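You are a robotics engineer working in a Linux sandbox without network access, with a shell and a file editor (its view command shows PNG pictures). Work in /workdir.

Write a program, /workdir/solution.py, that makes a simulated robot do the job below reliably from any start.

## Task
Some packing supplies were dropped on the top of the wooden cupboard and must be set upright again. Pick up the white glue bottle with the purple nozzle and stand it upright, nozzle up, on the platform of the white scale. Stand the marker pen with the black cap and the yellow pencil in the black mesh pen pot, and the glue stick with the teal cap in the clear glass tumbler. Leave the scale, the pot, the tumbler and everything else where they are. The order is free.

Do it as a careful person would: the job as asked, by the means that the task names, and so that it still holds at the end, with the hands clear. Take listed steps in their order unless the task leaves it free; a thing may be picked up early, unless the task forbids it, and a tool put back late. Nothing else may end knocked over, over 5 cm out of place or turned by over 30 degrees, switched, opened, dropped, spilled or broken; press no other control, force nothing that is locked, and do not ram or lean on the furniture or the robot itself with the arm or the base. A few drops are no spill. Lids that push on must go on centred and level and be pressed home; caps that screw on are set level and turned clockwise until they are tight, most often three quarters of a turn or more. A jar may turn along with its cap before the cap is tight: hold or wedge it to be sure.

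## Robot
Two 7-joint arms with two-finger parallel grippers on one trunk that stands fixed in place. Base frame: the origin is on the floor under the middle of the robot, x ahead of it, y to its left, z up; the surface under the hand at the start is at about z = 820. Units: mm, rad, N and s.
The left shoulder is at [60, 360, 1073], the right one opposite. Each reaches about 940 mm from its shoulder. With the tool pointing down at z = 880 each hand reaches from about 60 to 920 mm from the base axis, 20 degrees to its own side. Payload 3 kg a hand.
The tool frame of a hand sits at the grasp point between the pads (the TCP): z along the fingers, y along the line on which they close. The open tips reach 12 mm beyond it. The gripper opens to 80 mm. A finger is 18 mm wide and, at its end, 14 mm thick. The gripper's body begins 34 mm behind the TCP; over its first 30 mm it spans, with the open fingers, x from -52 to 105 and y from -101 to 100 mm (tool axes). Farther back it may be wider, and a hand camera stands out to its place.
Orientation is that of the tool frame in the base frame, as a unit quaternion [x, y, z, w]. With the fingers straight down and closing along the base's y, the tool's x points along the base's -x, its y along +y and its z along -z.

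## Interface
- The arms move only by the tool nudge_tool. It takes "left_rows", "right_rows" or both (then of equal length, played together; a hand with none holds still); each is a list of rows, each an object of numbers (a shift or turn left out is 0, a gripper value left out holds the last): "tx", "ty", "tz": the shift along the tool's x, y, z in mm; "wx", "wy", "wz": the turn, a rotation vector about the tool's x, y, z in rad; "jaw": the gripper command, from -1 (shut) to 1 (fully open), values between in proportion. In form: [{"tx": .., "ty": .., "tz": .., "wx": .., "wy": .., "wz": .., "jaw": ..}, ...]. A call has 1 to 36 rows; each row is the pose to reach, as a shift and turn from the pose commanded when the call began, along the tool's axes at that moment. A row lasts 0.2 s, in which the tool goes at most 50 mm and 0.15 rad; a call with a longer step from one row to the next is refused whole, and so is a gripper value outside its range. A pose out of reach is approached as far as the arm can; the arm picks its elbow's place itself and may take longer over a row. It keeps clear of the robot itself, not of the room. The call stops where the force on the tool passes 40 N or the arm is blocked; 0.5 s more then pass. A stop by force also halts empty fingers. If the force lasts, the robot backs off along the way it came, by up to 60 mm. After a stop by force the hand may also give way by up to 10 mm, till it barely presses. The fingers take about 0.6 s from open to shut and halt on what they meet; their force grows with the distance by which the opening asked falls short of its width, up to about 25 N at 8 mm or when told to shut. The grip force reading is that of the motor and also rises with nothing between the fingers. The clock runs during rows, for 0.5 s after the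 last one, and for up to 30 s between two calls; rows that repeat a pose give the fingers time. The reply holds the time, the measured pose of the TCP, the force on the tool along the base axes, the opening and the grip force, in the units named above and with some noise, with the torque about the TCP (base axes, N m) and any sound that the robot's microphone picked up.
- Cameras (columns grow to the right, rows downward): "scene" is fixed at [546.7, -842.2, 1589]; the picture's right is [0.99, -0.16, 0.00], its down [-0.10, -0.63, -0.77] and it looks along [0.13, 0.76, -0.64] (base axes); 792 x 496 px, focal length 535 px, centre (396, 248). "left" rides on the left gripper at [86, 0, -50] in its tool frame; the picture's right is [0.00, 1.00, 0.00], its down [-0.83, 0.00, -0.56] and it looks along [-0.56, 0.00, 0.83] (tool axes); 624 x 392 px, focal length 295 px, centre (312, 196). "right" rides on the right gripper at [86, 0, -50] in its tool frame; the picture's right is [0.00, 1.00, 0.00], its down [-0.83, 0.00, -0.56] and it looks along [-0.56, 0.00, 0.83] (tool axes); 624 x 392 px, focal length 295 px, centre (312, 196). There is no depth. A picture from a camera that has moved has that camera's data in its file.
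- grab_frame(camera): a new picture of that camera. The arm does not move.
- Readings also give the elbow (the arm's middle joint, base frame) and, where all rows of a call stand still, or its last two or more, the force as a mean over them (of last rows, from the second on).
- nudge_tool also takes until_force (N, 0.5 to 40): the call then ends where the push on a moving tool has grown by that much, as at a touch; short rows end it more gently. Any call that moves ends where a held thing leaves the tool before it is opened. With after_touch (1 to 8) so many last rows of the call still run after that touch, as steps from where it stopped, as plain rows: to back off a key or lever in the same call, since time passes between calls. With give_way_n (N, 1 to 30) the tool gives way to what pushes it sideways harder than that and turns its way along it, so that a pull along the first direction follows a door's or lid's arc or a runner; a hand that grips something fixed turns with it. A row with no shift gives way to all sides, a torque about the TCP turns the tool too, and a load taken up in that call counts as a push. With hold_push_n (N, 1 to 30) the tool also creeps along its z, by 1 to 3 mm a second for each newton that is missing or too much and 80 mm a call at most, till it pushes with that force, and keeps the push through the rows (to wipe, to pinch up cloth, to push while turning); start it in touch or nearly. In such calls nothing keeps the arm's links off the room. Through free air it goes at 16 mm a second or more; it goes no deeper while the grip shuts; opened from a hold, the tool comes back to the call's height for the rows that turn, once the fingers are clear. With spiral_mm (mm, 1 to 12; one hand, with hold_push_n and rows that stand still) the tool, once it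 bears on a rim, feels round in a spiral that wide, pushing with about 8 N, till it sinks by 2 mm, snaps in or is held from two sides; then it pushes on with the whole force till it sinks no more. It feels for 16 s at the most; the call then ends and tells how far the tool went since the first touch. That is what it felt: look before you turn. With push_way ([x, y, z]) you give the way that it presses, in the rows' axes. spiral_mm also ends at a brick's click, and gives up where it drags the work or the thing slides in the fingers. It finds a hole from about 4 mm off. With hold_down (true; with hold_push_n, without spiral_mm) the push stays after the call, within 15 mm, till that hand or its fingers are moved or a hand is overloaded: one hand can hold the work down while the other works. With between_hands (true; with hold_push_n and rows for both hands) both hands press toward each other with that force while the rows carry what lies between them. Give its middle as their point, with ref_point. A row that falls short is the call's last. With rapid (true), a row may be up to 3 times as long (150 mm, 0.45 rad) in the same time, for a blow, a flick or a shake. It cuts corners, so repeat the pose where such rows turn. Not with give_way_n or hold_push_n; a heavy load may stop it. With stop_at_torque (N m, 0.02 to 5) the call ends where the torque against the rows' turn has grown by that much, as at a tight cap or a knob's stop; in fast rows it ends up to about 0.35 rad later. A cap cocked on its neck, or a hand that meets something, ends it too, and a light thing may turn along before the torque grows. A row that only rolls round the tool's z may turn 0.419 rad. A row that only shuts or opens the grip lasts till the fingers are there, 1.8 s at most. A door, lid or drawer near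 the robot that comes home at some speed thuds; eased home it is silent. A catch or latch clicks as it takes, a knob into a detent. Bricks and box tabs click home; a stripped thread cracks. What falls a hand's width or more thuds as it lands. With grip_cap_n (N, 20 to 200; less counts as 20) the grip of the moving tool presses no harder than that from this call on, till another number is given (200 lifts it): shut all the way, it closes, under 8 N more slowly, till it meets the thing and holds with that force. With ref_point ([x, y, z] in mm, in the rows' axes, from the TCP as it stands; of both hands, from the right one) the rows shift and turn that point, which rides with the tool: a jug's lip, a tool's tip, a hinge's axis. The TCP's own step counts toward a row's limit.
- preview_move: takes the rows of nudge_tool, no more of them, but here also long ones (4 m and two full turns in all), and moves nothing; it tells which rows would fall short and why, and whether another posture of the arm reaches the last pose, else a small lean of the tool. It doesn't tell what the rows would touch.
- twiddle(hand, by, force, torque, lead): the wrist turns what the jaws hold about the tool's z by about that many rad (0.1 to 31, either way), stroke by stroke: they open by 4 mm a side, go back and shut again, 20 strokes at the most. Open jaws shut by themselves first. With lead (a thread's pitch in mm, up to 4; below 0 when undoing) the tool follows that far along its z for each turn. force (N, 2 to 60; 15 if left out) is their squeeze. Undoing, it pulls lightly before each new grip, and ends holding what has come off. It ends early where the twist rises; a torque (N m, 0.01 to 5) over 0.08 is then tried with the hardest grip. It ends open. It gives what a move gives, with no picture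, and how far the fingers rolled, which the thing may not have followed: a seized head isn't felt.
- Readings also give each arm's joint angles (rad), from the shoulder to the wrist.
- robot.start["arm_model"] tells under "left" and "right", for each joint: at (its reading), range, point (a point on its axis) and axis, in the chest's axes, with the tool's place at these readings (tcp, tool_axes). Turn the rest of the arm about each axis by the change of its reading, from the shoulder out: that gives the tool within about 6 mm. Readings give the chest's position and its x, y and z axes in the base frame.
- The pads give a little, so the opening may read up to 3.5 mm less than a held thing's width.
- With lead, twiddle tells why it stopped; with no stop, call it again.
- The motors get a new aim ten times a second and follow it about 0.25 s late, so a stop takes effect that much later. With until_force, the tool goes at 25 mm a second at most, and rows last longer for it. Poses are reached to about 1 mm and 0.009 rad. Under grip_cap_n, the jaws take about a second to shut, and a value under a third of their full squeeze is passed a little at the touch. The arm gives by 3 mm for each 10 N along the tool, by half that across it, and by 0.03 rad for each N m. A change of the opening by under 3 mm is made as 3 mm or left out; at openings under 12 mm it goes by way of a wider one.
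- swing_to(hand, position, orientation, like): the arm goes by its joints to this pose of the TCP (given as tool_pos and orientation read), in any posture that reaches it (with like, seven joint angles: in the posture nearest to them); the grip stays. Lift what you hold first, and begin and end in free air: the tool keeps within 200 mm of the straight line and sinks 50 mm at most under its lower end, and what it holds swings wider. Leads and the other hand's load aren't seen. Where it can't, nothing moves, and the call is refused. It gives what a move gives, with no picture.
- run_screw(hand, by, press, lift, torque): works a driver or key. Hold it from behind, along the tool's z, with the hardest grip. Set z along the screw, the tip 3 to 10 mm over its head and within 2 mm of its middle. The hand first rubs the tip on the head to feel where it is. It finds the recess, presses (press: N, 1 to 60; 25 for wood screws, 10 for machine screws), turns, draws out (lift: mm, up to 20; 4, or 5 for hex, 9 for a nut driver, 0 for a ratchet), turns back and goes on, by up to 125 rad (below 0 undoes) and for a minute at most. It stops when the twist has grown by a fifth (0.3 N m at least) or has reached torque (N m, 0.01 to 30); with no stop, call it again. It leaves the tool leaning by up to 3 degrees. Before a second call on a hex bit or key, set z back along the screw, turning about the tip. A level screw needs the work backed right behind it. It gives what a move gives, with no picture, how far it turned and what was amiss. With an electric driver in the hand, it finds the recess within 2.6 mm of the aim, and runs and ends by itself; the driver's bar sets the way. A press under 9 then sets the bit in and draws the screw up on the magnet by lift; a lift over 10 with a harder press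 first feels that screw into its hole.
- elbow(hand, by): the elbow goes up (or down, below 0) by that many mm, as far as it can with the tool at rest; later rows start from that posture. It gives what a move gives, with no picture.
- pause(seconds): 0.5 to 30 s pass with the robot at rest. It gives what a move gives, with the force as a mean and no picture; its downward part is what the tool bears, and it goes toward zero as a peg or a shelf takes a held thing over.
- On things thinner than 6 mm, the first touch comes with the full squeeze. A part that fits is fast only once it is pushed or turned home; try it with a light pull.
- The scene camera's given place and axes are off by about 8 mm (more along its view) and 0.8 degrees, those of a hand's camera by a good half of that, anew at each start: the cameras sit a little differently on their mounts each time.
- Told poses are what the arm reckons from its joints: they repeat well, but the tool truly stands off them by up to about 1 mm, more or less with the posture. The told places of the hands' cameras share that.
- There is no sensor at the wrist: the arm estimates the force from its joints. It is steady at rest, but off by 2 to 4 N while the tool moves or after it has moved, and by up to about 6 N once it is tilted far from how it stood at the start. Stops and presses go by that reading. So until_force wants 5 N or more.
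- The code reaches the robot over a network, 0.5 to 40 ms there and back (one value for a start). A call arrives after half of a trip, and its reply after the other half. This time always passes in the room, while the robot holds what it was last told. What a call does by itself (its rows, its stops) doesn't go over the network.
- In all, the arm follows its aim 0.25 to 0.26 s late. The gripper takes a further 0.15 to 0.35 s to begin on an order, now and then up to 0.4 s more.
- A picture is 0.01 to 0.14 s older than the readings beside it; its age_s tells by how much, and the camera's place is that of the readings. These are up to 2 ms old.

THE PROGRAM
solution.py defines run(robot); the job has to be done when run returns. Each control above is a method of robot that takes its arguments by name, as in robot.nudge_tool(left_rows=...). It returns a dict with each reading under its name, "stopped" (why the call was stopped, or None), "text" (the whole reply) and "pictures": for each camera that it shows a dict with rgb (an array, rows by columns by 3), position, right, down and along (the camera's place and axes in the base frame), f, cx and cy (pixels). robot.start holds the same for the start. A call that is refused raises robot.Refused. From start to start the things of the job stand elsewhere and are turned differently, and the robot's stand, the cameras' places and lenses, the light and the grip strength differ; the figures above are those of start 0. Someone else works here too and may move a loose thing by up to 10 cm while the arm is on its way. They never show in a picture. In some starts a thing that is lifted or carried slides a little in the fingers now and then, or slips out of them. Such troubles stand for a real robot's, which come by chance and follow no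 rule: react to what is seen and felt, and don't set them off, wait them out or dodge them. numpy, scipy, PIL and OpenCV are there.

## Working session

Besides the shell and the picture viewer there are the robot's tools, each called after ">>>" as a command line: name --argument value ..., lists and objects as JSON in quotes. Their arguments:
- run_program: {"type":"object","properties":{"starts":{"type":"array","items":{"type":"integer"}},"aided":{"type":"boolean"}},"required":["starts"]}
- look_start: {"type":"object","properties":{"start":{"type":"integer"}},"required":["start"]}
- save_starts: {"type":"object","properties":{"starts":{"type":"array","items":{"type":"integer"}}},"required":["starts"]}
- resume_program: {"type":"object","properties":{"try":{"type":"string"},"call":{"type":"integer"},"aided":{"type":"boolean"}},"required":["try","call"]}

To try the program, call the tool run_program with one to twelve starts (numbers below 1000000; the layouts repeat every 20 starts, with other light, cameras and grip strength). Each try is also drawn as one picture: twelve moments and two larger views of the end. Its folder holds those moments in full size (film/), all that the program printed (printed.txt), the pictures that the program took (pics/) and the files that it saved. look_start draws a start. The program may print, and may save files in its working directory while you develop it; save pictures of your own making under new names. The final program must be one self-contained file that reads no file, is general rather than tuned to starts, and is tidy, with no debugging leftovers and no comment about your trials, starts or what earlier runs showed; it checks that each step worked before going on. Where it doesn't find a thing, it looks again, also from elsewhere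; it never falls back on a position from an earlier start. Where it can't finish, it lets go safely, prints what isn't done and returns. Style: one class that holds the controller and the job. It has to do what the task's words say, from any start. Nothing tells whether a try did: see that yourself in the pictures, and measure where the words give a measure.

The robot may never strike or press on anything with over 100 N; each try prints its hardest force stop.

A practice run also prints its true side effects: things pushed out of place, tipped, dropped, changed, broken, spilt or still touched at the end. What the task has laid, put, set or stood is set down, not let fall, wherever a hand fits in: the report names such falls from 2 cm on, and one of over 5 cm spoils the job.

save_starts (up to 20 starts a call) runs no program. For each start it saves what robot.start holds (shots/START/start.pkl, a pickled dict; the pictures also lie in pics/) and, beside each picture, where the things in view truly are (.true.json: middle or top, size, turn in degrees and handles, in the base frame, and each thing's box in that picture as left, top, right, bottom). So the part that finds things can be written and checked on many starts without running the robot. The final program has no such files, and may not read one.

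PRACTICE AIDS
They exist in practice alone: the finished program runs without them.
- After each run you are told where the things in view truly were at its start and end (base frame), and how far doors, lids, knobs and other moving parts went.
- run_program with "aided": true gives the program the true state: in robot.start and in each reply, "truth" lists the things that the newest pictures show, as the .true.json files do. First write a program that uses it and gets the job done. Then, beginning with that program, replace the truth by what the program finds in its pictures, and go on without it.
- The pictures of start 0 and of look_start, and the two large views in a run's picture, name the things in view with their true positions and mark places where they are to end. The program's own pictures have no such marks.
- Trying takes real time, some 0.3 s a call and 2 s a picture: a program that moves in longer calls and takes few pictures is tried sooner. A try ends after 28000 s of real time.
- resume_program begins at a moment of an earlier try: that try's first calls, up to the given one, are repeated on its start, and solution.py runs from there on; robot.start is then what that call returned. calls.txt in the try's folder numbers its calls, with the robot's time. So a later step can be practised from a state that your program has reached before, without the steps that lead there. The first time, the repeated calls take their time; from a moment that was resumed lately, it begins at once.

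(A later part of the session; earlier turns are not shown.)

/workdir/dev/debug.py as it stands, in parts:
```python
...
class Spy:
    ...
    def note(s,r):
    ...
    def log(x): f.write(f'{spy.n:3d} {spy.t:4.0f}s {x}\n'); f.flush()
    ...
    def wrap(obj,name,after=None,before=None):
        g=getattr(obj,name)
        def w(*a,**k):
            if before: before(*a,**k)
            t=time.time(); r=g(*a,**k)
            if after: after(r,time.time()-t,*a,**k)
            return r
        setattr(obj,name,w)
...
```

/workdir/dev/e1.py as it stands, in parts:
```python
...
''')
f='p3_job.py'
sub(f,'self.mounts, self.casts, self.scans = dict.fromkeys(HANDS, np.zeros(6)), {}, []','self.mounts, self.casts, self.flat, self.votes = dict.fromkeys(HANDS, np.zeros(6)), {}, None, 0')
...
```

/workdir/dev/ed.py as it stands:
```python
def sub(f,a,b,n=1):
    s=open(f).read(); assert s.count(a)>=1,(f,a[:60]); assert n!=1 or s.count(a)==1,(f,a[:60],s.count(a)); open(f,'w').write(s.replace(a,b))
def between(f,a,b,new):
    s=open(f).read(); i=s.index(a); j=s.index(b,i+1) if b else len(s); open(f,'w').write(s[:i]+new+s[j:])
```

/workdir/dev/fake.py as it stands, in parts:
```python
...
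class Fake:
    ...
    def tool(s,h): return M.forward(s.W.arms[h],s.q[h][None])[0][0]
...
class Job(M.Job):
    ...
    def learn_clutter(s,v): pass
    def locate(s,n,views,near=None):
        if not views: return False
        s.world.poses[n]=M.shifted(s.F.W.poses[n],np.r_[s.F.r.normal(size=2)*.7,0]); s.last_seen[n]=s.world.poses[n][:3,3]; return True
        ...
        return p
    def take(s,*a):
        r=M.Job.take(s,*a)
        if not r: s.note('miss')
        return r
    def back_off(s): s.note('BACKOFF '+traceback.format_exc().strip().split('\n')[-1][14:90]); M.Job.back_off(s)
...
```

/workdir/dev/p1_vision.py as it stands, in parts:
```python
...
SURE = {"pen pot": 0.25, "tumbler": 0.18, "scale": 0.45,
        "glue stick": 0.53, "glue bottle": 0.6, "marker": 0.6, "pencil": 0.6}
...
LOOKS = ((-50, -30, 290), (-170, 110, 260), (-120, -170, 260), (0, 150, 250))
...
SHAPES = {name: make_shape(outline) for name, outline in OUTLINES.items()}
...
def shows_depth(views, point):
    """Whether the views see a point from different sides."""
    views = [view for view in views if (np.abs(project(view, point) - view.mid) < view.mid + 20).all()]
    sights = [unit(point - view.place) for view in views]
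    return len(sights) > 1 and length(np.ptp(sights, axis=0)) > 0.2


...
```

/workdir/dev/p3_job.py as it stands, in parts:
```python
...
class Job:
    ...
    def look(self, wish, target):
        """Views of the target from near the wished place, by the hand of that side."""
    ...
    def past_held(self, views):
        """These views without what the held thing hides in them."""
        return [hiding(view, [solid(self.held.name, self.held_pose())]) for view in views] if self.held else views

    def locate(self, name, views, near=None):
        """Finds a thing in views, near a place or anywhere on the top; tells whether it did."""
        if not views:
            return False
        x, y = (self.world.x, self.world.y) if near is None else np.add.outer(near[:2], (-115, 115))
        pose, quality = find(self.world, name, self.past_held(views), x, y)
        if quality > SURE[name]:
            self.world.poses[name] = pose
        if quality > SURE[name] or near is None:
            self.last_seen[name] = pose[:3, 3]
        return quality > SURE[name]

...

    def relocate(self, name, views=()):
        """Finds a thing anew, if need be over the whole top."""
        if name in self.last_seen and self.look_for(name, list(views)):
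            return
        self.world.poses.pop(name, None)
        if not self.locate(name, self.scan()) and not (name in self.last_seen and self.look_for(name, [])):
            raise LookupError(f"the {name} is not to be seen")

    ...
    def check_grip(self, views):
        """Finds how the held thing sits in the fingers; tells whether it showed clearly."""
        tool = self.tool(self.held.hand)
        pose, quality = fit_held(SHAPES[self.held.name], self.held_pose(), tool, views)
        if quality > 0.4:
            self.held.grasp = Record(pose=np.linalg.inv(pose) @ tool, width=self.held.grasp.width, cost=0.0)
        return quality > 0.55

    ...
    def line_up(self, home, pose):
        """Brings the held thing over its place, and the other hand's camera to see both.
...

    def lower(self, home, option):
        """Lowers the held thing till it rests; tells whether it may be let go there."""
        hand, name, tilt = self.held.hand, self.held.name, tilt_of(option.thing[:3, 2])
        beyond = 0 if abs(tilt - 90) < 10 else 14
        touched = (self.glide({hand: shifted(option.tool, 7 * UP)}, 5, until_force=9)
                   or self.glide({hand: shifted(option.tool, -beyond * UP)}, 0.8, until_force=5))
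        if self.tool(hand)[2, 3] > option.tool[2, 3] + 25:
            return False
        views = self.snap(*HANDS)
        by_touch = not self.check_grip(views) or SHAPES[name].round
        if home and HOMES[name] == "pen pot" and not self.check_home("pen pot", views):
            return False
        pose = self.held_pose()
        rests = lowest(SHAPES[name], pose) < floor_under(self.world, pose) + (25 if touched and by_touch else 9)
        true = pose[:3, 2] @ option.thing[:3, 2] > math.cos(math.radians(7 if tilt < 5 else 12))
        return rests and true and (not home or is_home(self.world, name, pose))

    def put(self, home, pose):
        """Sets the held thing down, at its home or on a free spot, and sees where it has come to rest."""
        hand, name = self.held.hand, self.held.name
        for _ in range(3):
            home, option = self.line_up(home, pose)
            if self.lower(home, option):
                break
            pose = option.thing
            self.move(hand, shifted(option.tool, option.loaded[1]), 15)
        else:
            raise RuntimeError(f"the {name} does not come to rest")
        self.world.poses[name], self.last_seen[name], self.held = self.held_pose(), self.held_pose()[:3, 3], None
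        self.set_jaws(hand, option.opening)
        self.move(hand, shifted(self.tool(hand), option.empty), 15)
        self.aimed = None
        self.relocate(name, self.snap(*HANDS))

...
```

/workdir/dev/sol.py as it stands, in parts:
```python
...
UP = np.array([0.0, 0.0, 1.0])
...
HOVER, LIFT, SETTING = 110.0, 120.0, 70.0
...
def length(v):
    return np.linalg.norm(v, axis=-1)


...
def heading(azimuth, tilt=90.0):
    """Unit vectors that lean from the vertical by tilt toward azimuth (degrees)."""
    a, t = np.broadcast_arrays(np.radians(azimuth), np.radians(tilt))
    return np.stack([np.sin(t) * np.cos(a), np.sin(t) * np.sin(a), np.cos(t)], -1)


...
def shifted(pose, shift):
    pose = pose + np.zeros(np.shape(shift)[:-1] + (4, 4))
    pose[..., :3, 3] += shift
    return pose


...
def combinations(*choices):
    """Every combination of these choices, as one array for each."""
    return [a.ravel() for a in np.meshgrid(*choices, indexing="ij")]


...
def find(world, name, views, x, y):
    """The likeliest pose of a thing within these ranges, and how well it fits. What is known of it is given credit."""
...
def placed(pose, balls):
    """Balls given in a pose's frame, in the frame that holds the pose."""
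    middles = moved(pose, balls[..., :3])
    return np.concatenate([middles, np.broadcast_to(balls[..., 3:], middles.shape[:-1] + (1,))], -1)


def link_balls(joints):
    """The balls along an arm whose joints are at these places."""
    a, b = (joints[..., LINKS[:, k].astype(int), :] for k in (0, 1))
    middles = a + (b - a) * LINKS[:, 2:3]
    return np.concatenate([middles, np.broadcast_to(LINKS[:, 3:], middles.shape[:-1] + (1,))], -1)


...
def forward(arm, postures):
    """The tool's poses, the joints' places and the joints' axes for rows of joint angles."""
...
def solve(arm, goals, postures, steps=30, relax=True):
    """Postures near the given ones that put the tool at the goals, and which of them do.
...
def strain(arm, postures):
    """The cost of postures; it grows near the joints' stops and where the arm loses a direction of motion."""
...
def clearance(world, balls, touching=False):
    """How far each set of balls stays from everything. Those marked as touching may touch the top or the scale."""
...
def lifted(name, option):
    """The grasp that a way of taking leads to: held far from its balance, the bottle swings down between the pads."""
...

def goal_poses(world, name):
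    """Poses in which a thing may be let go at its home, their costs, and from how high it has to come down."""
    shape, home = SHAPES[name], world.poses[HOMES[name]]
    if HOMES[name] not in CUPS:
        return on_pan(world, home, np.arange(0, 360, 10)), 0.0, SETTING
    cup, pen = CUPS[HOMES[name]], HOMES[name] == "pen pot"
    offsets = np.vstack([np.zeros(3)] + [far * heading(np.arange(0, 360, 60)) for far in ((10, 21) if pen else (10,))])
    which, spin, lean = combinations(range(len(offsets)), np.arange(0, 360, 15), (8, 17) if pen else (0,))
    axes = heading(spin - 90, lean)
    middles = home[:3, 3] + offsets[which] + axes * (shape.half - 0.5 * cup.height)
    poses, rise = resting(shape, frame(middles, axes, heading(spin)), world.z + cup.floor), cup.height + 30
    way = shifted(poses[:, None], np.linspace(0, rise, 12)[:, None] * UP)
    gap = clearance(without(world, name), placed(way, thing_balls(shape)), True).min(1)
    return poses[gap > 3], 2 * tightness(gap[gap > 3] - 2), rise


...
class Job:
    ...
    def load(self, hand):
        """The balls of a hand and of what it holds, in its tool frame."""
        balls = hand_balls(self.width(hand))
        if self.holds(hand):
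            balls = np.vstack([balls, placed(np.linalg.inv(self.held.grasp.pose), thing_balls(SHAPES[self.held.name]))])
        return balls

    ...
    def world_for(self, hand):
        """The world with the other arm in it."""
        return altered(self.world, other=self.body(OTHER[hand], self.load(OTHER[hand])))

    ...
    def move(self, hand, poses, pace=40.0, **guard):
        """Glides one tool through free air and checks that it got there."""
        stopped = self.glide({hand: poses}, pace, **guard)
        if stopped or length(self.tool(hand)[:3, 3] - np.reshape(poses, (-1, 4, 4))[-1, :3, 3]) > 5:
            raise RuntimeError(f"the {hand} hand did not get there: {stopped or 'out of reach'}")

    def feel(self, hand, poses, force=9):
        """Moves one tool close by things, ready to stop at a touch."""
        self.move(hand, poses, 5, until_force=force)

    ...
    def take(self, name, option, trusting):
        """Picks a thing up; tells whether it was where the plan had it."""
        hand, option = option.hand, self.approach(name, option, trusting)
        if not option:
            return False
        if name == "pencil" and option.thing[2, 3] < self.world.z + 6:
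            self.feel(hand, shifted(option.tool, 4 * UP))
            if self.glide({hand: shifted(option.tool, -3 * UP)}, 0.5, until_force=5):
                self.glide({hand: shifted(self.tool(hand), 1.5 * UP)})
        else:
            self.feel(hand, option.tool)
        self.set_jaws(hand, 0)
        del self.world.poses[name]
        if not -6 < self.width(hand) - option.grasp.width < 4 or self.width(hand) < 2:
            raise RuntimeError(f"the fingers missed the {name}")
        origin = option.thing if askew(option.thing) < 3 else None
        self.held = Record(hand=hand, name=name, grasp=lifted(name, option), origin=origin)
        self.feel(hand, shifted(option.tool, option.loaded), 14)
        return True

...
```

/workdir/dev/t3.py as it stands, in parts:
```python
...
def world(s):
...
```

```bash
cd /workdir/dev; cp p2_plan.py bak/p2_plan_020.py; cp p3_job.py bak/p3_job_020.py; python - <<'E'
from ed import *
f='p3_job.py'
sub(f,'''    def lower(self, home, option):
        """Lowers the held thing till it rests; tells whether it may be let go there."""
''','''    def lower(self, home, option, trusting):
        """Lowers the held thing till it rests; tells whether it may be let go there.

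        When trusting, a touch counts even though the thing seems to hang a little above its place."""
''')
sub(f,"by_touch = not self.check_grip(views) or SHAPES[name].round","by_touch = not self.check_grip(views) or SHAPES[name].round or trusting")
sub(f,'''        for _ in range(3):
            home, option = self.line_up(home, pose)
            if self.lower(home, option):''','''        for attempt in range(3):
            home, option = self.line_up(home, pose)
            if self.lower(home, option, attempt > 0):''')
between(f,'    def locate(self, name','    def relocate(','''    def locate(self, name, views, near=None, deep=False):
        """Finds a thing in views, near a place or anywhere on the top; tells whether it did.

        With deep, it counts as found only where the views show it from different sides."""
        if not views or deep and not shows_depth(views, near):
            return False
        x, y = (self.world.x, self.world.y) if near is None else np.add.outer(near[:2], (-115, 115))
        pose, quality = find(self.world, name, self.past_held(views), x, y)
        found = quality > SURE[name] and (not deep or shows_depth(views, pose[:3, 3]))
        if found:
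            self.world.poses[name] = pose
        if found or near is None:
            self.last_seen[name] = pose[:3, 3]
        return found

    def look_for(self, name, views):
        """Finds a thing about where it was last seen: in these views, else in new ones from other sides."""
        near = self.last_seen[name]
        for offset in LOOKS:
            if self.locate(name, views, near, name in SHAPES):
                return True
            views = views[-2:] + self.look(near + offset, near)
        return self.locate(name, views, near)

''')
sub('fake.py','def locate(s,n,views,near=None):','def locate(s,n,views,near=None,deep=False):')
E
grep -n "def shows_depth" -A14 p1_vision.py; sed -n 1,95p p1_vision.py; grep -n "locate" debug.py
```

```text
562:def shows_depth(views, point):
563-    """Whether the views see a point from different sides."""
564-    views = [view for view in views if (np.abs(project(view, point) - view.mid) < view.mid + 20).all()]
565-    sights = [unit(point - view.place) for view in views]
566-    return len(sights) > 1 and length(np.ptp(sights, axis=0)) > 0.2
567-
568-
569-def settle(shape, pose, views, z, known=False):
570-    """Fits a shape that lies or stands flat at height z. Other poses count if they are known or seen in depth."""
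571-    deep = shows_depth(views, pose[:3, 3])
572-    pose, quality = fit(shape, pose, views, loose() if deep else loose(2, 0.02), known)
573-    tilt, low = tilt_of(pose[:3, 2]), lowest(shape, pose) - z
574-    if askew(pose) < 13 and -15 < low < (6 if known and not deep else 15):
575-        lying = 45 < tilt < 135
576-        axis = pose[:3, 2] * ((1, 1, 0) if lying else UP)
"""Stands the glue bottle on the scale, the marker and the pencil in the pen pot and the glue stick in the tumbler.

The hand cameras survey the cupboard's top. They are calibrated on its grain, the things of the job are found by their
colours and outlines, and whatever else stands there is mapped as clutter to keep clear of. Each thing is then taken
with a grasp that also suits its home, if need be by way of a free spot, lowered till it touches and let go. It is
looked at before it is gripped, while it is held and after it is let go, and a step that fails is planned anew.

Lengths are in mm and poses are 4x4 matrices in the base frame. A thing's z axis runs from its foot to its head.
"world" is what is known so far: the top's height and ranges (z, x, y), the things' poses, the distance to the clutter,
the arms and their postures. A "view" is a picture with its camera's pose; a thing's "home" is where it is to stand.
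"""
import math
from contextlib import suppress
from types import SimpleNamespace as Record

import cv2
import numpy as np
from scipy import ndimage
from scipy.sparse.csgraph import dijkstra
from scipy.spatial.distance import cdist
from scipy.spatial.transform import Rotation

HANDS = ("left", "right")
OTHER = {"left": "right", "right": "left"}
SIDE = {"left": 1, "right": -1}
UP = np.array([0.0, 0.0, 1.0])

# The layers of a view's tones: colour classes, then light and tint. Tints are logarithms of red and blue over green.
WHITE, BLACK, PURPLE, TEAL, YELLOW, WOOD, PLAIN, GREY, LIGHT, RED, BLUE = range(11)
WOOD_TINT, TONE_UNIT = np.array([0.29, -0.32]), np.float32(4000)
# The space ahead of the robot that is mapped, and the size of its cells.
ROOM_X, ROOM_Y, ROOM_HEIGHT, CELL = (440, 1160), (-920, 1040), 434, 7.0

# Outlines from foot to head: place along the axis, half width, half thickness, colour from there on.
OUTLINES = {
    "glue stick": [(-48.5, 12.2, 12.2, WHITE), (-31.4, 12.2, 12.2, TEAL), (-28.4, 12.2, 12.2, WHITE),
                   (13, 12.2, 12.2, TEAL), (48.5, 12, 12, TEAL)],
    "glue bottle": [(-87.5, 30, 18, WHITE), (-82, 33, 21, WHITE), (4, 33, 21, WHITE), (12, 31.5, 20.3, WHITE),
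                    (20, 27.3, 18.5, WHITE), (42.5, 12.5, 12.5, WHITE), (46, 12.5, 12.5, PURPLE),
                    (46.5, 14.2, 14.2, PURPLE), (61, 14.2, 14.2, PURPLE), (65, 7, 7, PURPLE), (87.5, 2.8, 2.8, PURPLE)],
    "marker": [(-67.5, 8, 8, BLACK), (-59.3, 8.6, 8.6, WHITE), (18.8, 8.6, 8.6, BLACK), (58, 8.6, 8.6, BLACK),
               (67.5, 7.7, 7.7, BLACK)],
    "pencil": [(-86, 0.6, 0.6, PLAIN), (-75, 2.6, 2.6, YELLOW), (-68, 3.8, 3.8, YELLOW), (62, 3.8, 3.8, PLAIN),
               (86, 3.5, 3.5, PLAIN)],
}
CUPS = {"pen pot": Record(radius=38.5, wall=2.0, height=93.5, floor=3.0),
        "tumbler": Record(radius=38.7, wall=1.5, height=92.0, floor=11.5)}
SCALE = Record(half=np.array([110.0, 85.0]), height=18.0, pan_shift=18.0, pan_half=70.0)
HOMES = {"glue stick": "tumbler", "glue bottle": "scale", "marker": "pen pot", "pencil": "pen pot"}

# Where a thing may be held: place along its axis, roll about it, how far the tips pass the axis, cost.
HOLDS = {
    "glue stick": [(40, 0, 9.5, 3), (33, 0, 9.5, 1), (22, 0, 9.5, 0), (5, 0, 9.5, 0)],
    "glue bottle": [(along, roll, bite, cost + abs(along + 25) / 20) for along in range(-70, 1, 10)
                    for roll, bite, cost in ((0, 13, 0), (0, 9, 1), (10, 9, 3), (170, 9, 3), (90, 5, 1))]
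                   + [(54, roll, 10, 4) for roll in (0, 45, 90, 135)],
    "marker": [(along, 0, 6.5, (along / 47) ** 6) for along in (-56, -35, -12, 8, 32, 40, 46, 56)],
    "pencil": [(along, 0, 3.5, (along / 55) ** 4) for along in (-58, -40, -20, 0, 20, 38, 55, 72)],
}
# Angles between the fingers and the thing's axis.
SLANTS = (0, 15, 30, 45, 57, 65, 77, 90, 105, 120)
# Where along its axis the bottle's weight acts, and how far from there the pads can hold it level.
BOTTLE_BALANCE, LONGEST_LEVER = -22.0, 55.0

# How well a thing has to fit to count as found, and how much weight one view may have in a fit.
SURE = {"pen pot": 0.25, "tumbler": 0.18, "scale": 0.45,
        "glue stick": 0.53, "glue bottle": 0.6, "marker": 0.6, "pencil": 0.6}
VIEW_WEIGHT = 10.0
# How well a home has to fit at another place for that to be worth a closer look.
GLIMPSED = {"pen pot": 0.09, "tumbler": 0.0, "scale": 0.3}
# How far from a thing's outline its edges are sought, in each round of a fit.
REACHES = (9, 7, 5, 4, 3, 3)

# First looks of the left hand, mirrored for the right, from above the front edge: place, turn, tilt, way of the tilt.
SURVEY = [((580, 170, 1130), 0, 0, 0), ((570, 250, 1130), -45, 0, 0), ((570, 400, 1130), 0, 0, 0),
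          ((570, 600, 1130), -35, 0, 0), ((570, 560, 1150), 0, 30, 0), ((570, 200, 1150), 30, 30, 30)]
# Places of a camera relative to what it looks at.
LOOKS = ((-50, -30, 290), (-170, 110, 260), (-120, -170, 260), (0, 150, 250))
ROUND_LOOKS = ((0, 0, 300), (-30, -130, 280), (-60, -260, 220), (-30, 130, 280), (-60, 260, 220))
PARKING = np.array([480.0, 470.0, 1170.0])
# Lengths of the strokes toward a thing, up with it and down with it.
HOVER, LIFT, SETTING = 110.0, 120.0, 70.0
# The costs of a move from which another way is sought: by a second grasp, and by a closer look at the clutter.
DETOUR, CRAMPED = 8.0, 9.0
# Margins around the clutter's hull, which is never too small: the usual one, then those for want of any other way.
CAUTIONS = (4.0, -3.0, -10.0, -17.0)


# ---------------------------------------------------------------- geometry

def altered(record, **changes):
    """A copy of a record with some fields changed."""
    return Record(**{**vars(record), **changes})
```

```bash
cd /workdir/dev; cat lg.py; cat an.py | head -40
```

```text
"""compact log: lg.py RUN [from [to]] ; hides good finds unless -a"""
import sys,re,glob
a=[x for x in sys.argv[1:] if x!='-a']; lo=int(a[1]) if len(a)>1 else 0; hi=int(a[2]) if len(a)>2 else 1e9
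for l in open(sorted(glob.glob('/workdir/runs/'+a[0]+'*'))[0]+'/log.txt'):
    l=l.rstrip(); m=re.match(r'\s*(\d+) ',l)
    if m and not lo<=int(m[1])<=hi: continue
    if '-a' not in sys.argv:
        e=re.search(r'err\[([^\]]*)\]',l); q=re.search(r' q(\d\.\d+)',l)
        if e and max(abs(float(x)) for x in e[1].split())<4.5:
            if ' find ' in l and float(q[1])>(0.25 if 'pot' in l else .18 if 'tumbler' in l else .6): continue
            if ' grip ' in l and 'ok=True' in l and float(re.search(r'([\d.]+)deg',l)[1])<4: continue
        if any(w in l for w in(' room z','take -> True','lower -> True',' put HOME',' put stage',' watch d')): continue
        if 'changed by as much' in l and ' F[' in l: l=l[:10]+' touch '+l[l.index(' F['):]
    l=re.sub(r'\(\d+\.\ds\)','',l); l=re.sub(r'\[ +','[',l); l=re.sub(r'(\d)\.( |\])',r'\1\2',l); l=re.sub(r'(\d\d\d)\.\d',r'\1',l); l=re.sub(' +',' ',l).replace('glue ','')
    print(l[:190])
"""anomalies in logs"""
import sys,re,glob
for a in sys.argv[1:]:
  for f in sorted(glob.glob(f'../runs/{a}*/log.txt')):
    print('==',f[8:-8]); plans=[]
    for l in open(f):
        l=l.rstrip(); bad=any(w in l for w in('aim ','NONE','REFUSED','TEXT','False','LET GO','None (','Traceback','posture off','BACK','ALARM','FAKE'))
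        m=re.search(r' q([\d.-]+) .*err\[([^\]]*)\]',l)
        if m:
            e=max(abs(float(x)) for x in m[2].split()); q=float(m[1]); cup='pen pot' in l or 'tumbler' in l
            lim=.3 if 'pen pot' in l else .24 if 'tumbler' in l else .55 if 'grip' in l or 'scale' in l else .66
            bad|=e>4.5 or q<lim
        if 'TRUE' in l and any(w in l for w in('pot','tumbler','scale ','twine','stamp','water','fan','sponge','tape','pad')): bad=True
        if 'stop[' in l and 'as much as was asked' not in l and 'left the tool' not in l: bad=True
        if 'PLAN' in l and 'NONE' not in l: plans.append(re.sub(r'.*PLAN (glue )?(\w+) c(-?\d+): (\w) s(-?\d+) phi(\d+).*-> (\w).*',r'\2/\4\5,\6\7',l))
        if bad or 'end real' in l: print(l[:165])
    print(' '.join(plans))
```

```bash
cd /workdir/dev; sed -n 95,175p p1_vision.py; cat ../runs/021_start207/printed.txt | head -20; cat ../runs/021_start207/calls.txt | sed -n 1,400p | cut -c1-150 | awk 'NR>=95 && NR<=135'
```

```text
def unit(v):
    v = np.asarray(v, float)
    return v / (np.linalg.norm(v, axis=-1, keepdims=True) + 1e-12)


def length(v):
    return np.linalg.norm(v, axis=-1)


def turn(rotvec):
    return Rotation.from_rotvec(rotvec).as_matrix()


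def heading(azimuth, tilt=90.0):
    """Unit vectors that lean from the vertical by tilt toward azimuth (degrees)."""
    a, t = np.broadcast_arrays(np.radians(azimuth), np.radians(tilt))
    return np.stack([np.sin(t) * np.cos(a), np.sin(t) * np.sin(a), np.cos(t)], -1)


def frame(place, z, x):
    """4x4 poses at place whose z axis is z and whose x axis is as near to x as can be."""
    place, z, x = np.broadcast_arrays(place, unit(z), x)
    x = unit(x - z * (x * z).sum(-1, keepdims=True))
    pose = np.zeros(z.shape[:-1] + (4, 4))
    pose[..., :3, :], pose[..., 3, 3] = np.stack([x, np.cross(z, x), z, place], -1), 1
    return pose


def shifted(pose, shift):
    pose = pose + np.zeros(np.shape(shift)[:-1] + (4, 4))
    pose[..., :3, 3] += shift
    return pose


def pointing(place, spin=0.0, tilt=0.0, way=0.0):
    """The pose of a tool that points down, spun about the vertical, then tilted toward a way (degrees)."""
    axes = turn(np.radians(tilt) * heading(way - 90)) @ heading([spin + 180, spin], [90, 180]).T
    return frame(np.array(place, float), axes[:, 1], axes[:, 0])


def moved(pose, points):
    """Points given in a pose's frame, in the frame that holds the pose."""
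    return points @ np.swapaxes(pose[..., :3, :3], -1, -2) + pose[..., None, :3, 3]


def tilt_of(axis):
    return np.degrees(np.arccos(np.clip(axis[..., 2], -1, 1)))


def askew(pose):
    """By how many degrees a thing in this pose is off both standing and lying."""
    return abs((tilt_of(pose[:3, 2]) + 45) % 90 - 45)


def combinations(*choices):
    """Every combination of these choices, as one array for each."""
    return [a.ravel() for a in np.meshgrid(*choices, indexing="ij")]


def ramp(value, low, high):
    """0 at low, 1 at high, in proportion between them."""
    return np.clip((value - low) / (high - low), 0, 1)


def make_shape(outline):
    """A surface mesh, rings by angles, of a thing with this outline; flat rings are boxier than ellipses."""
    rows = np.array(outline, float)
    rings = [rows[0] * (1, 0.3, 0.3, 1), rows[0] * (1, 0.9, 0.9, 1)]
    for a, b in zip(rows, rows[1:]):
        count = math.ceil((b[0] - a[0]) / 6)
        rings += [np.r_[a[:3] + (b[:3] - a[:3]) * k / count, a[3]] for k in range(count)]
    rings = np.array(rings + [rows[-1], rows[-1] * (1, 0.9, 0.9, 1), rows[-1] * (1, 0.3, 0.3, 1)])
    angle = np.linspace(0, 2 * np.pi, 32, endpoint=False)
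    power = 1 + rings[:, 1:2] / rings[:, 2:3]
    bulge = (np.abs(np.cos(angle)) ** power + np.abs(np.sin(angle)) ** power) ** (-1 / power)
    points = np.stack(np.broadcast_arrays(rings[:, 1:2] * bulge * np.cos(angle), rings[:, 2:3] * bulge * np.sin(angle),
                                          rings[:, :1]), -1)
    along = unit(np.diff(points, axis=0))
    along = np.concatenate([along[:1], along[1:] + along[:-1], along[-1:]])
    normals = unit(np.cross(np.roll(points, -1, 1) - np.roll(points, 1, 1), along))
Trouble with the marker: the marker slipped out of the fingers.
Trouble with the marker: the marker is not to be seen.
Trouble with the marker: the marker is not to be seen.
Trouble with the marker: the marker is not to be seen.
Not done: the marker is not in its place at the pen pot.
95 167.9 s nudge_tool
96 169.4 s nudge_tool
97 175.7 s nudge_tool
98 177.6 s swing_to
99 180.7 s swing_to
100 181.7 s pause
101 181.7 s grab_frame
102 181.8 s grab_frame
103 183.5 s nudge_tool
104 188.8 s nudge_tool
105 191.1 s nudge_tool
106 192.1 s pause
107 192.1 s grab_frame
108 192.1 s grab_frame
109 194.1 s nudge_tool
110 196.4 s nudge_tool
111 197.4 s pause
112 197.4 s grab_frame
113 197.5 s grab_frame
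114 203.4 s nudge_tool
115 206.3 s swing_to
116 209.8 s swing_to
117 212.9 s swing_to
118 213.9 s pause
119 213.9 s grab_frame
120 215.7 s nudge_tool
121 219.2 s nudge_tool
122 220.2 s pause
123 220.2 s grab_frame
124 222.2 s nudge_tool
125 223.7 s nudge_tool
126 225.6 s nudge_tool
127 231.7 s nudge_tool
128 235.2 s swing_to
129 237.7 s swing_to
130 240.7 s swing_to
131 243.2 s swing_to
132 244.2 s pause
133 244.2 s grab_frame
134 244.3 s grab_frame
135 245.2 s nudge_tool
```

```bash
cd /workdir/dev; timeout 200 python - <<'E'
import numpy as np, sol as M
from t3 import world
for k in range(20):
    W=world(k)
    print(k, round(W.x[0]), {n:(np.round(W.poses[n][:2,3]-[W.x[0],0]).astype(int).tolist(), np.round(W.poses[n][:2,2],1).tolist()) for n in ('marker','pencil','glue stick')})
E
```

```text
0 538 {'marker': ([242, 466], [-1.0, 0.0]), 'pencil': ([179, -10], [-1.0, -0.0]), 'glue stick': ([257, 545], [0.0, 0.0])}
1 538 {'marker': ([35, 416], [0.6, 0.8]), 'pencil': ([179, -10], [-1.0, -0.0]), 'glue stick': ([132, 480], [0.0, 0.0])}
2 536 {'marker': ([106, 478], [0.7, 0.8]), 'pencil': ([181, -10], [-1.0, -0.0]), 'glue stick': ([193, 509], [0.0, 0.0])}
3 638 {'marker': ([62, 511], [0.9, 0.5]), 'pencil': ([179, 90], [-1.0, -0.0]), 'glue stick': ([264, 507], [0.0, 0.0])}
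4 538 {'marker': ([56, 604], [-0.1, 1.0]), 'pencil': ([179, 40], [-1.0, -0.0]), 'glue stick': ([65, 483], [0.0, 0.0])}
5 588 {'marker': ([53, 553], [-0.8, -0.6]), 'pencil': ([179, -60], [-1.0, -0.0]), 'glue stick': ([338, 257], [0.0, 0.0])}
6 536 {'marker': ([226, 425], [-0.3, 0.9]), 'pencil': ([181, -10], [-1.0, -0.0]), 'glue stick': ([81, 594], [0.0, 0.0])}
7 586 {'marker': ([84, 574], [-0.8, 0.6]), 'pencil': ([181, 90], [-1.0, -0.0]), 'glue stick': ([311, 550], [0.0, 0.0])}
8 536 {'marker': ([88, 460], [1.0, 0.1]), 'pencil': ([181, 40], [-1.0, -0.0]), 'glue stick': ([237, 466], [0.0, 0.0])}
9 588 {'marker': ([217, 470], [-1.0, -0.1]), 'pencil': ([179, 40], [-1.0, -0.0]), 'glue stick': ([309, 593], [0.0, 0.0])}
10 538 {'marker': ([94, 554], [0.9, 0.4]), 'pencil': ([179, 40], [-1.0, -0.0]), 'glue stick': ([92, 692], [0.0, 0.0])}
11 536 {'marker': ([13, 442], [0.0, -1.0]), 'pencil': ([181, 90], [-1.0, -0.0]), 'glue stick': ([257, 493], [0.0, 0.0])}
12 540 {'marker': ([22, 471], [-0.3, -1.0]), 'pencil': ([177, -10], [-1.0, -0.0]), 'glue stick': ([126, 460], [0.0, 0.0])}
13 536 {'marker': ([76, 387], [-1.0, -0.3]), 'pencil': ([181, -110], [-1.0, -0.0]), 'glue stick': ([46, 446], [0.0, 0.0])}
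14 538 {'marker': ([82, 507], [-0.8, 0.6]), 'pencil': ([179, -10], [-1.0, -0.0]), 'glue stick': ([428, 374], [0.0, 0.0])}
15 536 {'marker': ([72, 566], [-0.9, -0.4]), 'pencil': ([181, -110], [-1.0, -0.0]), 'glue stick': ([308, 225], [0.0, 0.0])}
16 538 {'marker': ([104, 348], [0.4, 0.9]), 'pencil': ([179, -210], [-1.0, -0.0]), 'glue stick': ([427, 288], [0.0, 0.0])}
17 538 {'marker': ([120, 489], [-0.6, 0.8]), 'pencil': ([179, -10], [-1.0, -0.0]), 'glue stick': ([359, 284], [0.0, 0.0])}
18 536 {'marker': ([119, 419], [-0.9, -0.5]), 'pencil': ([181, -10], [-1.0, -0.0]), 'glue stick': ([99, 545], [0.0, 0.0])}
19 636 {'marker': ([132, 454], [0.2, 1.0]), 'pencil': ([181, -10], [-1.0, -0.0]), 'glue stick': ([26, 453], [0.0, 0.0])}
```

```bash
cd /workdir/dev; python - <<'E'
from ed import *
sub('p2_plan.py','''def goal_poses(world, name):''','''def way_up(world, name, option, load):
    """The shifts by which a thing just taken is lifted. One that could roll off the top is first drawn well over it."""
    arm, first, short = world.arms[option.hand], option.loaded[0], world.x[0] + EDGE_BERTH - option.thing[0, 3]
    far, way = combinations((40, 70, 100, 130), range(-60, 61, 20))
    drifts = first + far[:, None] * heading(way) + 12 * UP
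    tops = drifts + (LIFT - 12) * UP
    poses = shifted(option.tool, np.concatenate([np.linspace(first, drifts, 10), np.linspace(drifts, tops, 7)[1:]]))
    gap, postures = clearance(world, placed(poses, load)), np.tile(world.postures[option.hand], (len(far), 1))
    good = (gap > np.minimum(gap[0] - 1, 10)).all(0) & (gap[-1] > 25) & SHAPES[name].round
    for tools in poses:
        postures, fits = solve(arm, tools, postures, 3, relax=False)
        good &= fits & (strain(arm, postures) < 20) & (clearance(world, link_balls(forward(arm, postures)[1])) > 10)
    gain = good * (np.minimum(drifts[:, 0], short) - 0.3 * far)
    return np.array([first, drifts[gain.argmax()], tops[gain.argmax()]]) if gain.max() > 0 else option.loaded


def goal_poses(world, name):''')
sub('p3_job.py','''        self.feel(hand, shifted(option.tool, option.loaded), 14)
''','''        way = way_up(self.world_for(hand), name, option, self.load(hand))
        self.move(hand, shifted(option.tool, way), 8, until_force=14)
''')
sub('p3_job.py','''    def feel(self, hand, poses, force=9):
        """Moves one tool close by things, ready to stop at a touch."""
        self.move(hand, poses, 5, until_force=force)''','''    def feel(self, hand, poses):
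        """Moves one tool close by things, ready to stop at a touch."""
        self.move(hand, poses, 5, until_force=9)''')
sub('p1_vision.py','''HOVER, LIFT, SETTING = 110.0, 120.0, 70.0
''','''HOVER, LIFT, SETTING = 110.0, 120.0, 70.0
# How far from the top's front edge a round thing is lifted, where there is room for that.
EDGE_BERTH = 150.0
''')
E
grep -n "feel(" p3_job.py debug.py; sh mk.sh; awk 'length>120{print FILENAME": "FNR}' sol.py; cat debug.py | head -120
```

```text
p3_job.py:90:    def feel(self, hand, poses):
p3_job.py:330:            self.feel(hand, shifted(option.tool, -back * option.tool[:3, 2]))
p3_job.py:339:            self.feel(hand, shifted(option.tool, 4 * UP))
p3_job.py:343:            self.feel(hand, option.tool)
"""dev wrapper: logs steps (vs truth when aided) to log.txt, views to views.pkl"""
import time,pickle,traceback,numpy as np,sol as M
from scipy.spatial.transform import Rotation as Rot
np.set_printoptions(precision=1,suppress=True,linewidth=220)
NAMES={'glue stick':'glue stick','glue bottle':'craft glue bottle','marker':'marker pen','pencil':'pencil','scale':'kitchen scale','pen pot':'pen pot','tumbler':'tumbler'}
def d(o):
    g=o.grasp; return f"{o.hand[0]} s{g.pose[2,3]:.0f} phi{M.tilt_of(-g.pose[:3,2]):.0f} w{g.width:.0f}/{o.opening:.0f} g{g.cost:.1f} [t{M.tilt_of(-o.tool[:3,2]):.0f} cam{'v' if o.tool[2,0]<-.05 else '^'} c{o.cost:.1f}] @{o.thing[:3,3]}"
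class Spy:
    def __init__(s,robot,log):
        s.r=robot; s.start=robot.start; s.Refused=robot.Refused; s.log=log; s.n=0; s.truth={}; s.t=0; s.fresh=set(); s.pic=None; s.J=None; s.rel=None
        s.note(robot.start)
    def note(s,r):
        s.fresh=set()
        for t in r.get('truth') or []:
            o=s.truth.get(t['name']); s.truth[t['name']]=t; s.fresh.add(t['name'])
            if o and 'centre' in t and 'centre' in o and s.J:
                dd=np.array(t['centre'])-o['centre']; h=s.J.held and NAMES[s.J.held.name]==t['name']
                if not h and (np.abs(dd).max()>1.5 or abs(t.get('tilt',0)-o.get('tilt',0))>2) and 'card' not in t['name']: s.log(f"   TRUE {t['name']} moved {dd} to {t['centre']} tilt {t.get('tilt')}")
                if h:
                    hand=s.J.held.hand
                    if hand+'_tool_pos' in r:
                        rel=Rot.from_quat(r[hand+'_orientation']).inv().apply(np.array(t['centre'])-r[hand+'_tool_pos'])
                        if s.rel is None or np.abs(rel-s.rel).max()>2.5: s.log(f"   INHAND {rel} w{r[hand+'_width']} g{r[hand+'_grip_force']} z{t['centre'][2]}"); s.rel=rel
        if s.J and not s.J.held: s.rel=None
        s.t=r.get('t',s.t)
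    def __getattr__(s,name):
        def f(**k):
            s.n+=1
            try: r=getattr(s.r,name)(**k)
            except s.Refused as e:
                s.log(f"   REFUSED {name} {e} {k if name=='swing_to' else ''} from {s.J.world.postures}".replace('\n',' ')); raise
            s.note(r)
            if name=='grab_frame': s.pic=r['pictures'][k['camera']]
            h=k.get('hand') or ('left' if 'left_rows' in k else 'right')
            if r.get('stopped'): s.log(f"   stop[{name}] {r['stopped'][24:200]} F{r[h+'_contact_force']} z{r[h+'_tool_pos'][2]}")
            for l in r['text'].split('\n'):
                if any(w in l for w in('short','sound','heard','out of reach','microphone')): s.log('   TEXT '+l[:160])
            if name=='swing_to':
                e=np.abs(np.array(r[h+'_joint angles'])-k['like']).max()
                if e>0.15: s.log(f'   swing posture off {e:.2f}')
            return r
        return f
def run(robot,body=None):
    f=open('log.txt','w'); t0=time.time(); store=open('views.pkl','wb'); count=[0]
    def log(x): f.write(f'{spy.n:3d} {spy.t:4.0f}s {x}\n'); f.flush()
    spy=Spy(robot,log); J=M.Job(spy); J.log=log; J.spy=spy; spy.J=J
    def wrap(obj,name,after=None,before=None):
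        g=getattr(obj,name)
        def w(*a,**k):
            if before: before(*a,**k)
            t=time.time(); r=g(*a,**k)
            if after: after(r,time.time()-t,*a,**k)
            return r
        setattr(obj,name,w)
    def err(name,P):
        t=spy.truth.get(NAMES[name])
        if not t: return ''
        return f" err{P[:3,3][:3 if name in M.SHAPES else 2]-t['centre'][:3 if name in M.SHAPES else 2]} tt{t['tilt']}"
    def mv(r,dt,pic,hand):
        r.id=count[0]; count[0]+=1; r.pic=pic
    wrap(M,'make_view',mv)
    def sn(r,dt,*h):
        for v in r:
            pickle.dump(('view',v.id,dict(pic=v.pic,hand=v.hand,robot=v.robot,mount=J.mounts[v.hand],cast=J.casts.get(v.hand),truth=dict(spy.truth),n=spy.n)),store)
        store.flush()
    wrap(J,'snap',sn)
    def light(): return M.Record(**{k:(dict(v) if k in('poses','postures') else v) for k,v in vars(J.world).items() if k!='clutter'})
    def fd(r,dt,world,name,views,x,y):
        ids=[v.id for v in views]; P,q=r
        log(f" find {name} v{ids if len(ids)<5 else len(ids)} q{q:.2f} {P[:3,3]} t{M.tilt_of(P[:3,2]):.0f}{err(name,P)} ({dt:.1f}s)")
        pickle.dump(('find',spy.n,dict(world=light(),name=name,ids=ids,x=x,y=y,result=r,held=J.held and (J.held.name,J.held_pose()))),store)
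    wrap(M,'find',fd)
    pre={}
    def cg0(views): pre['p']=J.held_pose(); pickle.dump(('grip',spy.n,dict(held=J.held,tool=J.tool(J.held.hand),ids=[v.id for v in views])),store)
    def cg(r,dt,views):
        P=J.held_pose(); a=np.degrees(np.arccos(np.clip(P[:3,2]@pre['p'][:3,2],-1,1)))
        q=M.fit(M.SHAPES[J.held.name],P,views,M.loose(1e-3,1e-5),True,(3,))[1]
        log(f" grip v{[v.id for v in views]} ok=True q{q:.2f} moved{(P-pre['p'])[:3,3]} {a:.1f}deg tilt{M.tilt_of(P[:3,2]):.0f}{err(J.held.name,P)} w{J.width(J.held.hand)} ({dt:.1f}s)")
    wrap(J,'check_grip',cg,cg0)
    def pm(r,dt,world,name):
        log(f"PLAN {name} c{world.caution:.0f}: "+('NONE' if r is None else f"{d(r.take)} -> {'HOME' if r.home else 'stage'} {d(r.put)}")+f' ({dt:.1f}s)')
        pickle.dump(('plan',spy.n,dict(world=light(),name=name)),store)
    wrap(M,'plan_move',pm)
    wrap(J,'plan_put',lambda r,dt,*a: log(f" put {'HOME' if r[0] else 'stage'} {d(r[1])} ({dt:.1f}s)"))
    def rt(r,dt,world,hand,goal,load,carrying,spread,stride):
        if r is None or len(r)>2 or dt>1.5: log(f"  route {hand} {r and len(r)} ({dt:.1f}s)")
        if r is None: pickle.dump(('route',spy.n,dict(world=light(),other=world.other,args=(hand,goal,load,carrying,spread,stride))),store)
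    wrap(M,'route',rt)
    wrap(J,'aim',lambda r,dt,w,hand,places,costs,t: None if r else log(f'  aim {hand} failed {t}'))
    def wa(r,dt,o):
        h=M.OTHER[J.held.hand]; c=(J.tool(h)@J.world.arms[h].camera)[:3,3]-o.thing[:3,3]; log(f"  watch d{M.length(c):.0f} el{90-M.tilt_of(M.unit(c)):.0f} side{abs(M.unit(c)@o.tool[:3,1]):.2f} ({dt:.1f}s)")
    wrap(J,'watch',wa)
    wrap(J,'let_go',None,lambda: log('LET GO'))
    wrap(J,'take',lambda r,dt,name,o,t: log(f' take -> {r} w{J.width(o.hand)} F{J.readings[o.hand+"_contact_force"]}'))
    wrap(J,'lower',lambda r,dt,home,o: log(f' lower -> {r} dz{J.tool(o.hand)[2,3]-o.tool[2,3]:.1f}'))
    wrap(J,'review',None,lambda h: h and log(f'REVIEW {sorted(h)}'))
    wrap(J,'check_home',lambda r,dt,n,v: r or log(f'ALARM {n}'))
    wrap(J,'learn_room',lambda r,dt,v: log(f'room z{J.world.z:.1f} {np.array(J.world.x)} {np.array(J.world.y)} ({dt:.0f}s)'))
    cams={}
    def lc(r,dt,views,afresh=False): cams.update({v.id:(v.place,v.axes) for v in views}); pickle.dump(('clutter',spy.n,dict(world=light(),held=np.packbits(J.world.clutter<=0),shape=J.world.clutter.shape,cams=cams,casts=J.casts)),store)
    wrap(J,'learn_clutter',lc)
    wrap(J,'back_off',None,lambda: log('BACK OFF '+traceback.format_exc().strip().split('\n')[-1][:150]))
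    try: (body or M.Job.run)(J)
    except Exception: log(traceback.format_exc()); print('CRASH',traceback.format_exc()[-300:])
    import resource; log(f'end real {time.time()-t0:.0f}s cpu {time.process_time():.0f} rss {resource.getrusage(0).ru_maxrss//1024}'); store.close()
```

```bash
cd /workdir/dev; nproc; python - <<'E'
from ed import *
sub('debug.py',"wrap(J,'lower',lambda r,dt,home,o:","wrap(M,'way_up',lambda r,dt,*a: len(r)>2 and log(f' drift {r[1]}'))\n    wrap(J,'lower',lambda r,dt,home,o,t:")
sub('fake.py',"    def take(s,*a):\n        r=M.Job.take(s,*a)\n","    def take(s,*a):\n        r=M.Job.take(s,*a)\n        if r and M.length((s.F.tool(a[1].hand)-a[1].tool)[:3,3]-a[1].loaded[1])>20: s.note(f'drift{(s.F.tool(a[1].hand)-a[1].tool)[:2,3]}')\n")
E
export OMP_NUM_THREADS=1 OPENBLAS_NUM_THREADS=1; seq 0 19 | sed 's/^/L/' | timeout 560 xargs -P 4 -n 5 python fake.py 2>&1 | cut -c1-330
```

```text
2
L0 ok 54s  stick:l6s |  stick:r2H | bottle:r32H | HIT@47 8 ('swing', 'right', 69) [ 711. -346.  881.] | marker:l4s | marker:r4H | drift[ 21. -34.] | pencil:r3H
L5 ok 62s  stick:l4s |  stick:r4H | bottle:r12H | marker:l2s | drift[  65. -113.] | marker:r3H | drift[ 22. -34.] | pencil:r3H
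L15 ok 63s  stick:l2s |  stick:r2H | bottle:r6s | bottle:l3H | marker:l2s | drift[ 37. -14.] | marker:r4H | drift[40. -1.] | pencil:r4H
L10 ok 64s bottle:r6H |  stick:l2s | drift[20. 34.] |  stick:r2H | marker:l2s | drift[ 77. -63.] | marker:l3H | drift[ 37. -12.] | pencil:l3H
L1 ok 50s  stick:l2s | drift[ 20. -35.] |  stick:r3H | drift[ 30. -27.] | bottle:r7H | marker:l3H | drift[ 66. -24.] | pencil:l3H
L6 ok 53s  stick:l2s | drift[  65. -112.] |  stick:r4H | bottle:r10H | marker:l5s | marker:r2H | drift[ 30. -25.] | pencil:r3H
L11 ok 54s bottle:r3s | bottle:l3H |  stick:l4H | marker:l2s | drift[ 30. -25.] | marker:r4H | drift[ 36. -14.] | pencil:r4H
L16 ok 84s aim l [965. 288. 870.] |  stick:l11sc-10 |  stick:r2H | drift[ 30. -25.] | bottle:r11s | bottle:r2H | marker:l2s | drift[40.  1.] | marker:r4H | pencil:r3H
L7 ok 43s  stick:l9s |  stick:r4H | drift[ 30. -26.] | bottle:r7s | bottle:l3H | marker:l3H | drift[70.  0.] | pencil:l3H
L12 ok 46s bottle:r5H |  stick:l2s | drift[ 31. -24.] |  stick:r2H | marker:l2s | drift[123. -45.] | marker:r4H | drift[ 30. -25.] | pencil:r3H
L2 ok 72s  stick:l3s |  stick:r2H | bottle:r14s | bottle:l3H | marker:l3s | drift[ 55. -45.] | marker:r3H | drift[39. -1.] | pencil:r3H
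L17 ok 39s  stick:l5s |  stick:r4H | bottle:r4H | marker:l4H | pencil:l3H
L8 ok 57s  stick:l3H | bottle:r19s | bottle:l2H | marker:l3s | drift[ 66. -25.] | marker:r3H | drift[ 21. -32.] | pencil:r4H
L13 ok 56s  stick:l2s | drift[ 52. -46.] |  stick:r2H | drift[ 29. -26.] | bottle:r5s | bottle:l3H | marker:r13H | drift[ 77. -64.] | pencil:r2H
L18 ok 38s  stick:l2s | drift[ 55. -46.] |  stick:r3H | bottle:r3H | marker:l2s | drift[ 37. -15.] | marker:r3H | drift[ 29. -25.] | pencil:r3H
L3 ok 48s  stick:l2s |  stick:r4H | bottle:r7s | bottle:l4H | marker:l3s | drift[ 64. -24.] | marker:r3H | drift[ 31. -25.] | pencil:r3H
L9 ok 44s  stick:l8s |  stick:r4H | bottle:r3s | bottle:l2H | marker:l4H | pencil:r3H
L14 ok 48s  stick:l8s |  stick:r2H | bottle:r6s | bottle:l4H | marker:l4H | drift[ 51. -45.] | pencil:r3H
L19 ok 44s  stick:l1s | drift[93. 34.] |  stick:r3H | drift[ 29. -26.] | bottle:r6s | bottle:l5H | marker:l2s | drift[ 21. -35.] | marker:r4H | drift[38. 14.] | pencil:r3H
L4 ok 47s  stick:l1s | drift[ 93. -34.] |  stick:r2H | drift[ 30. -26.] | bottle:r6s | bottle:l2H | marker:l3s | drift[ 76. -64.] | marker:r4H | drift[32. 26.] | pencil:r2H
```

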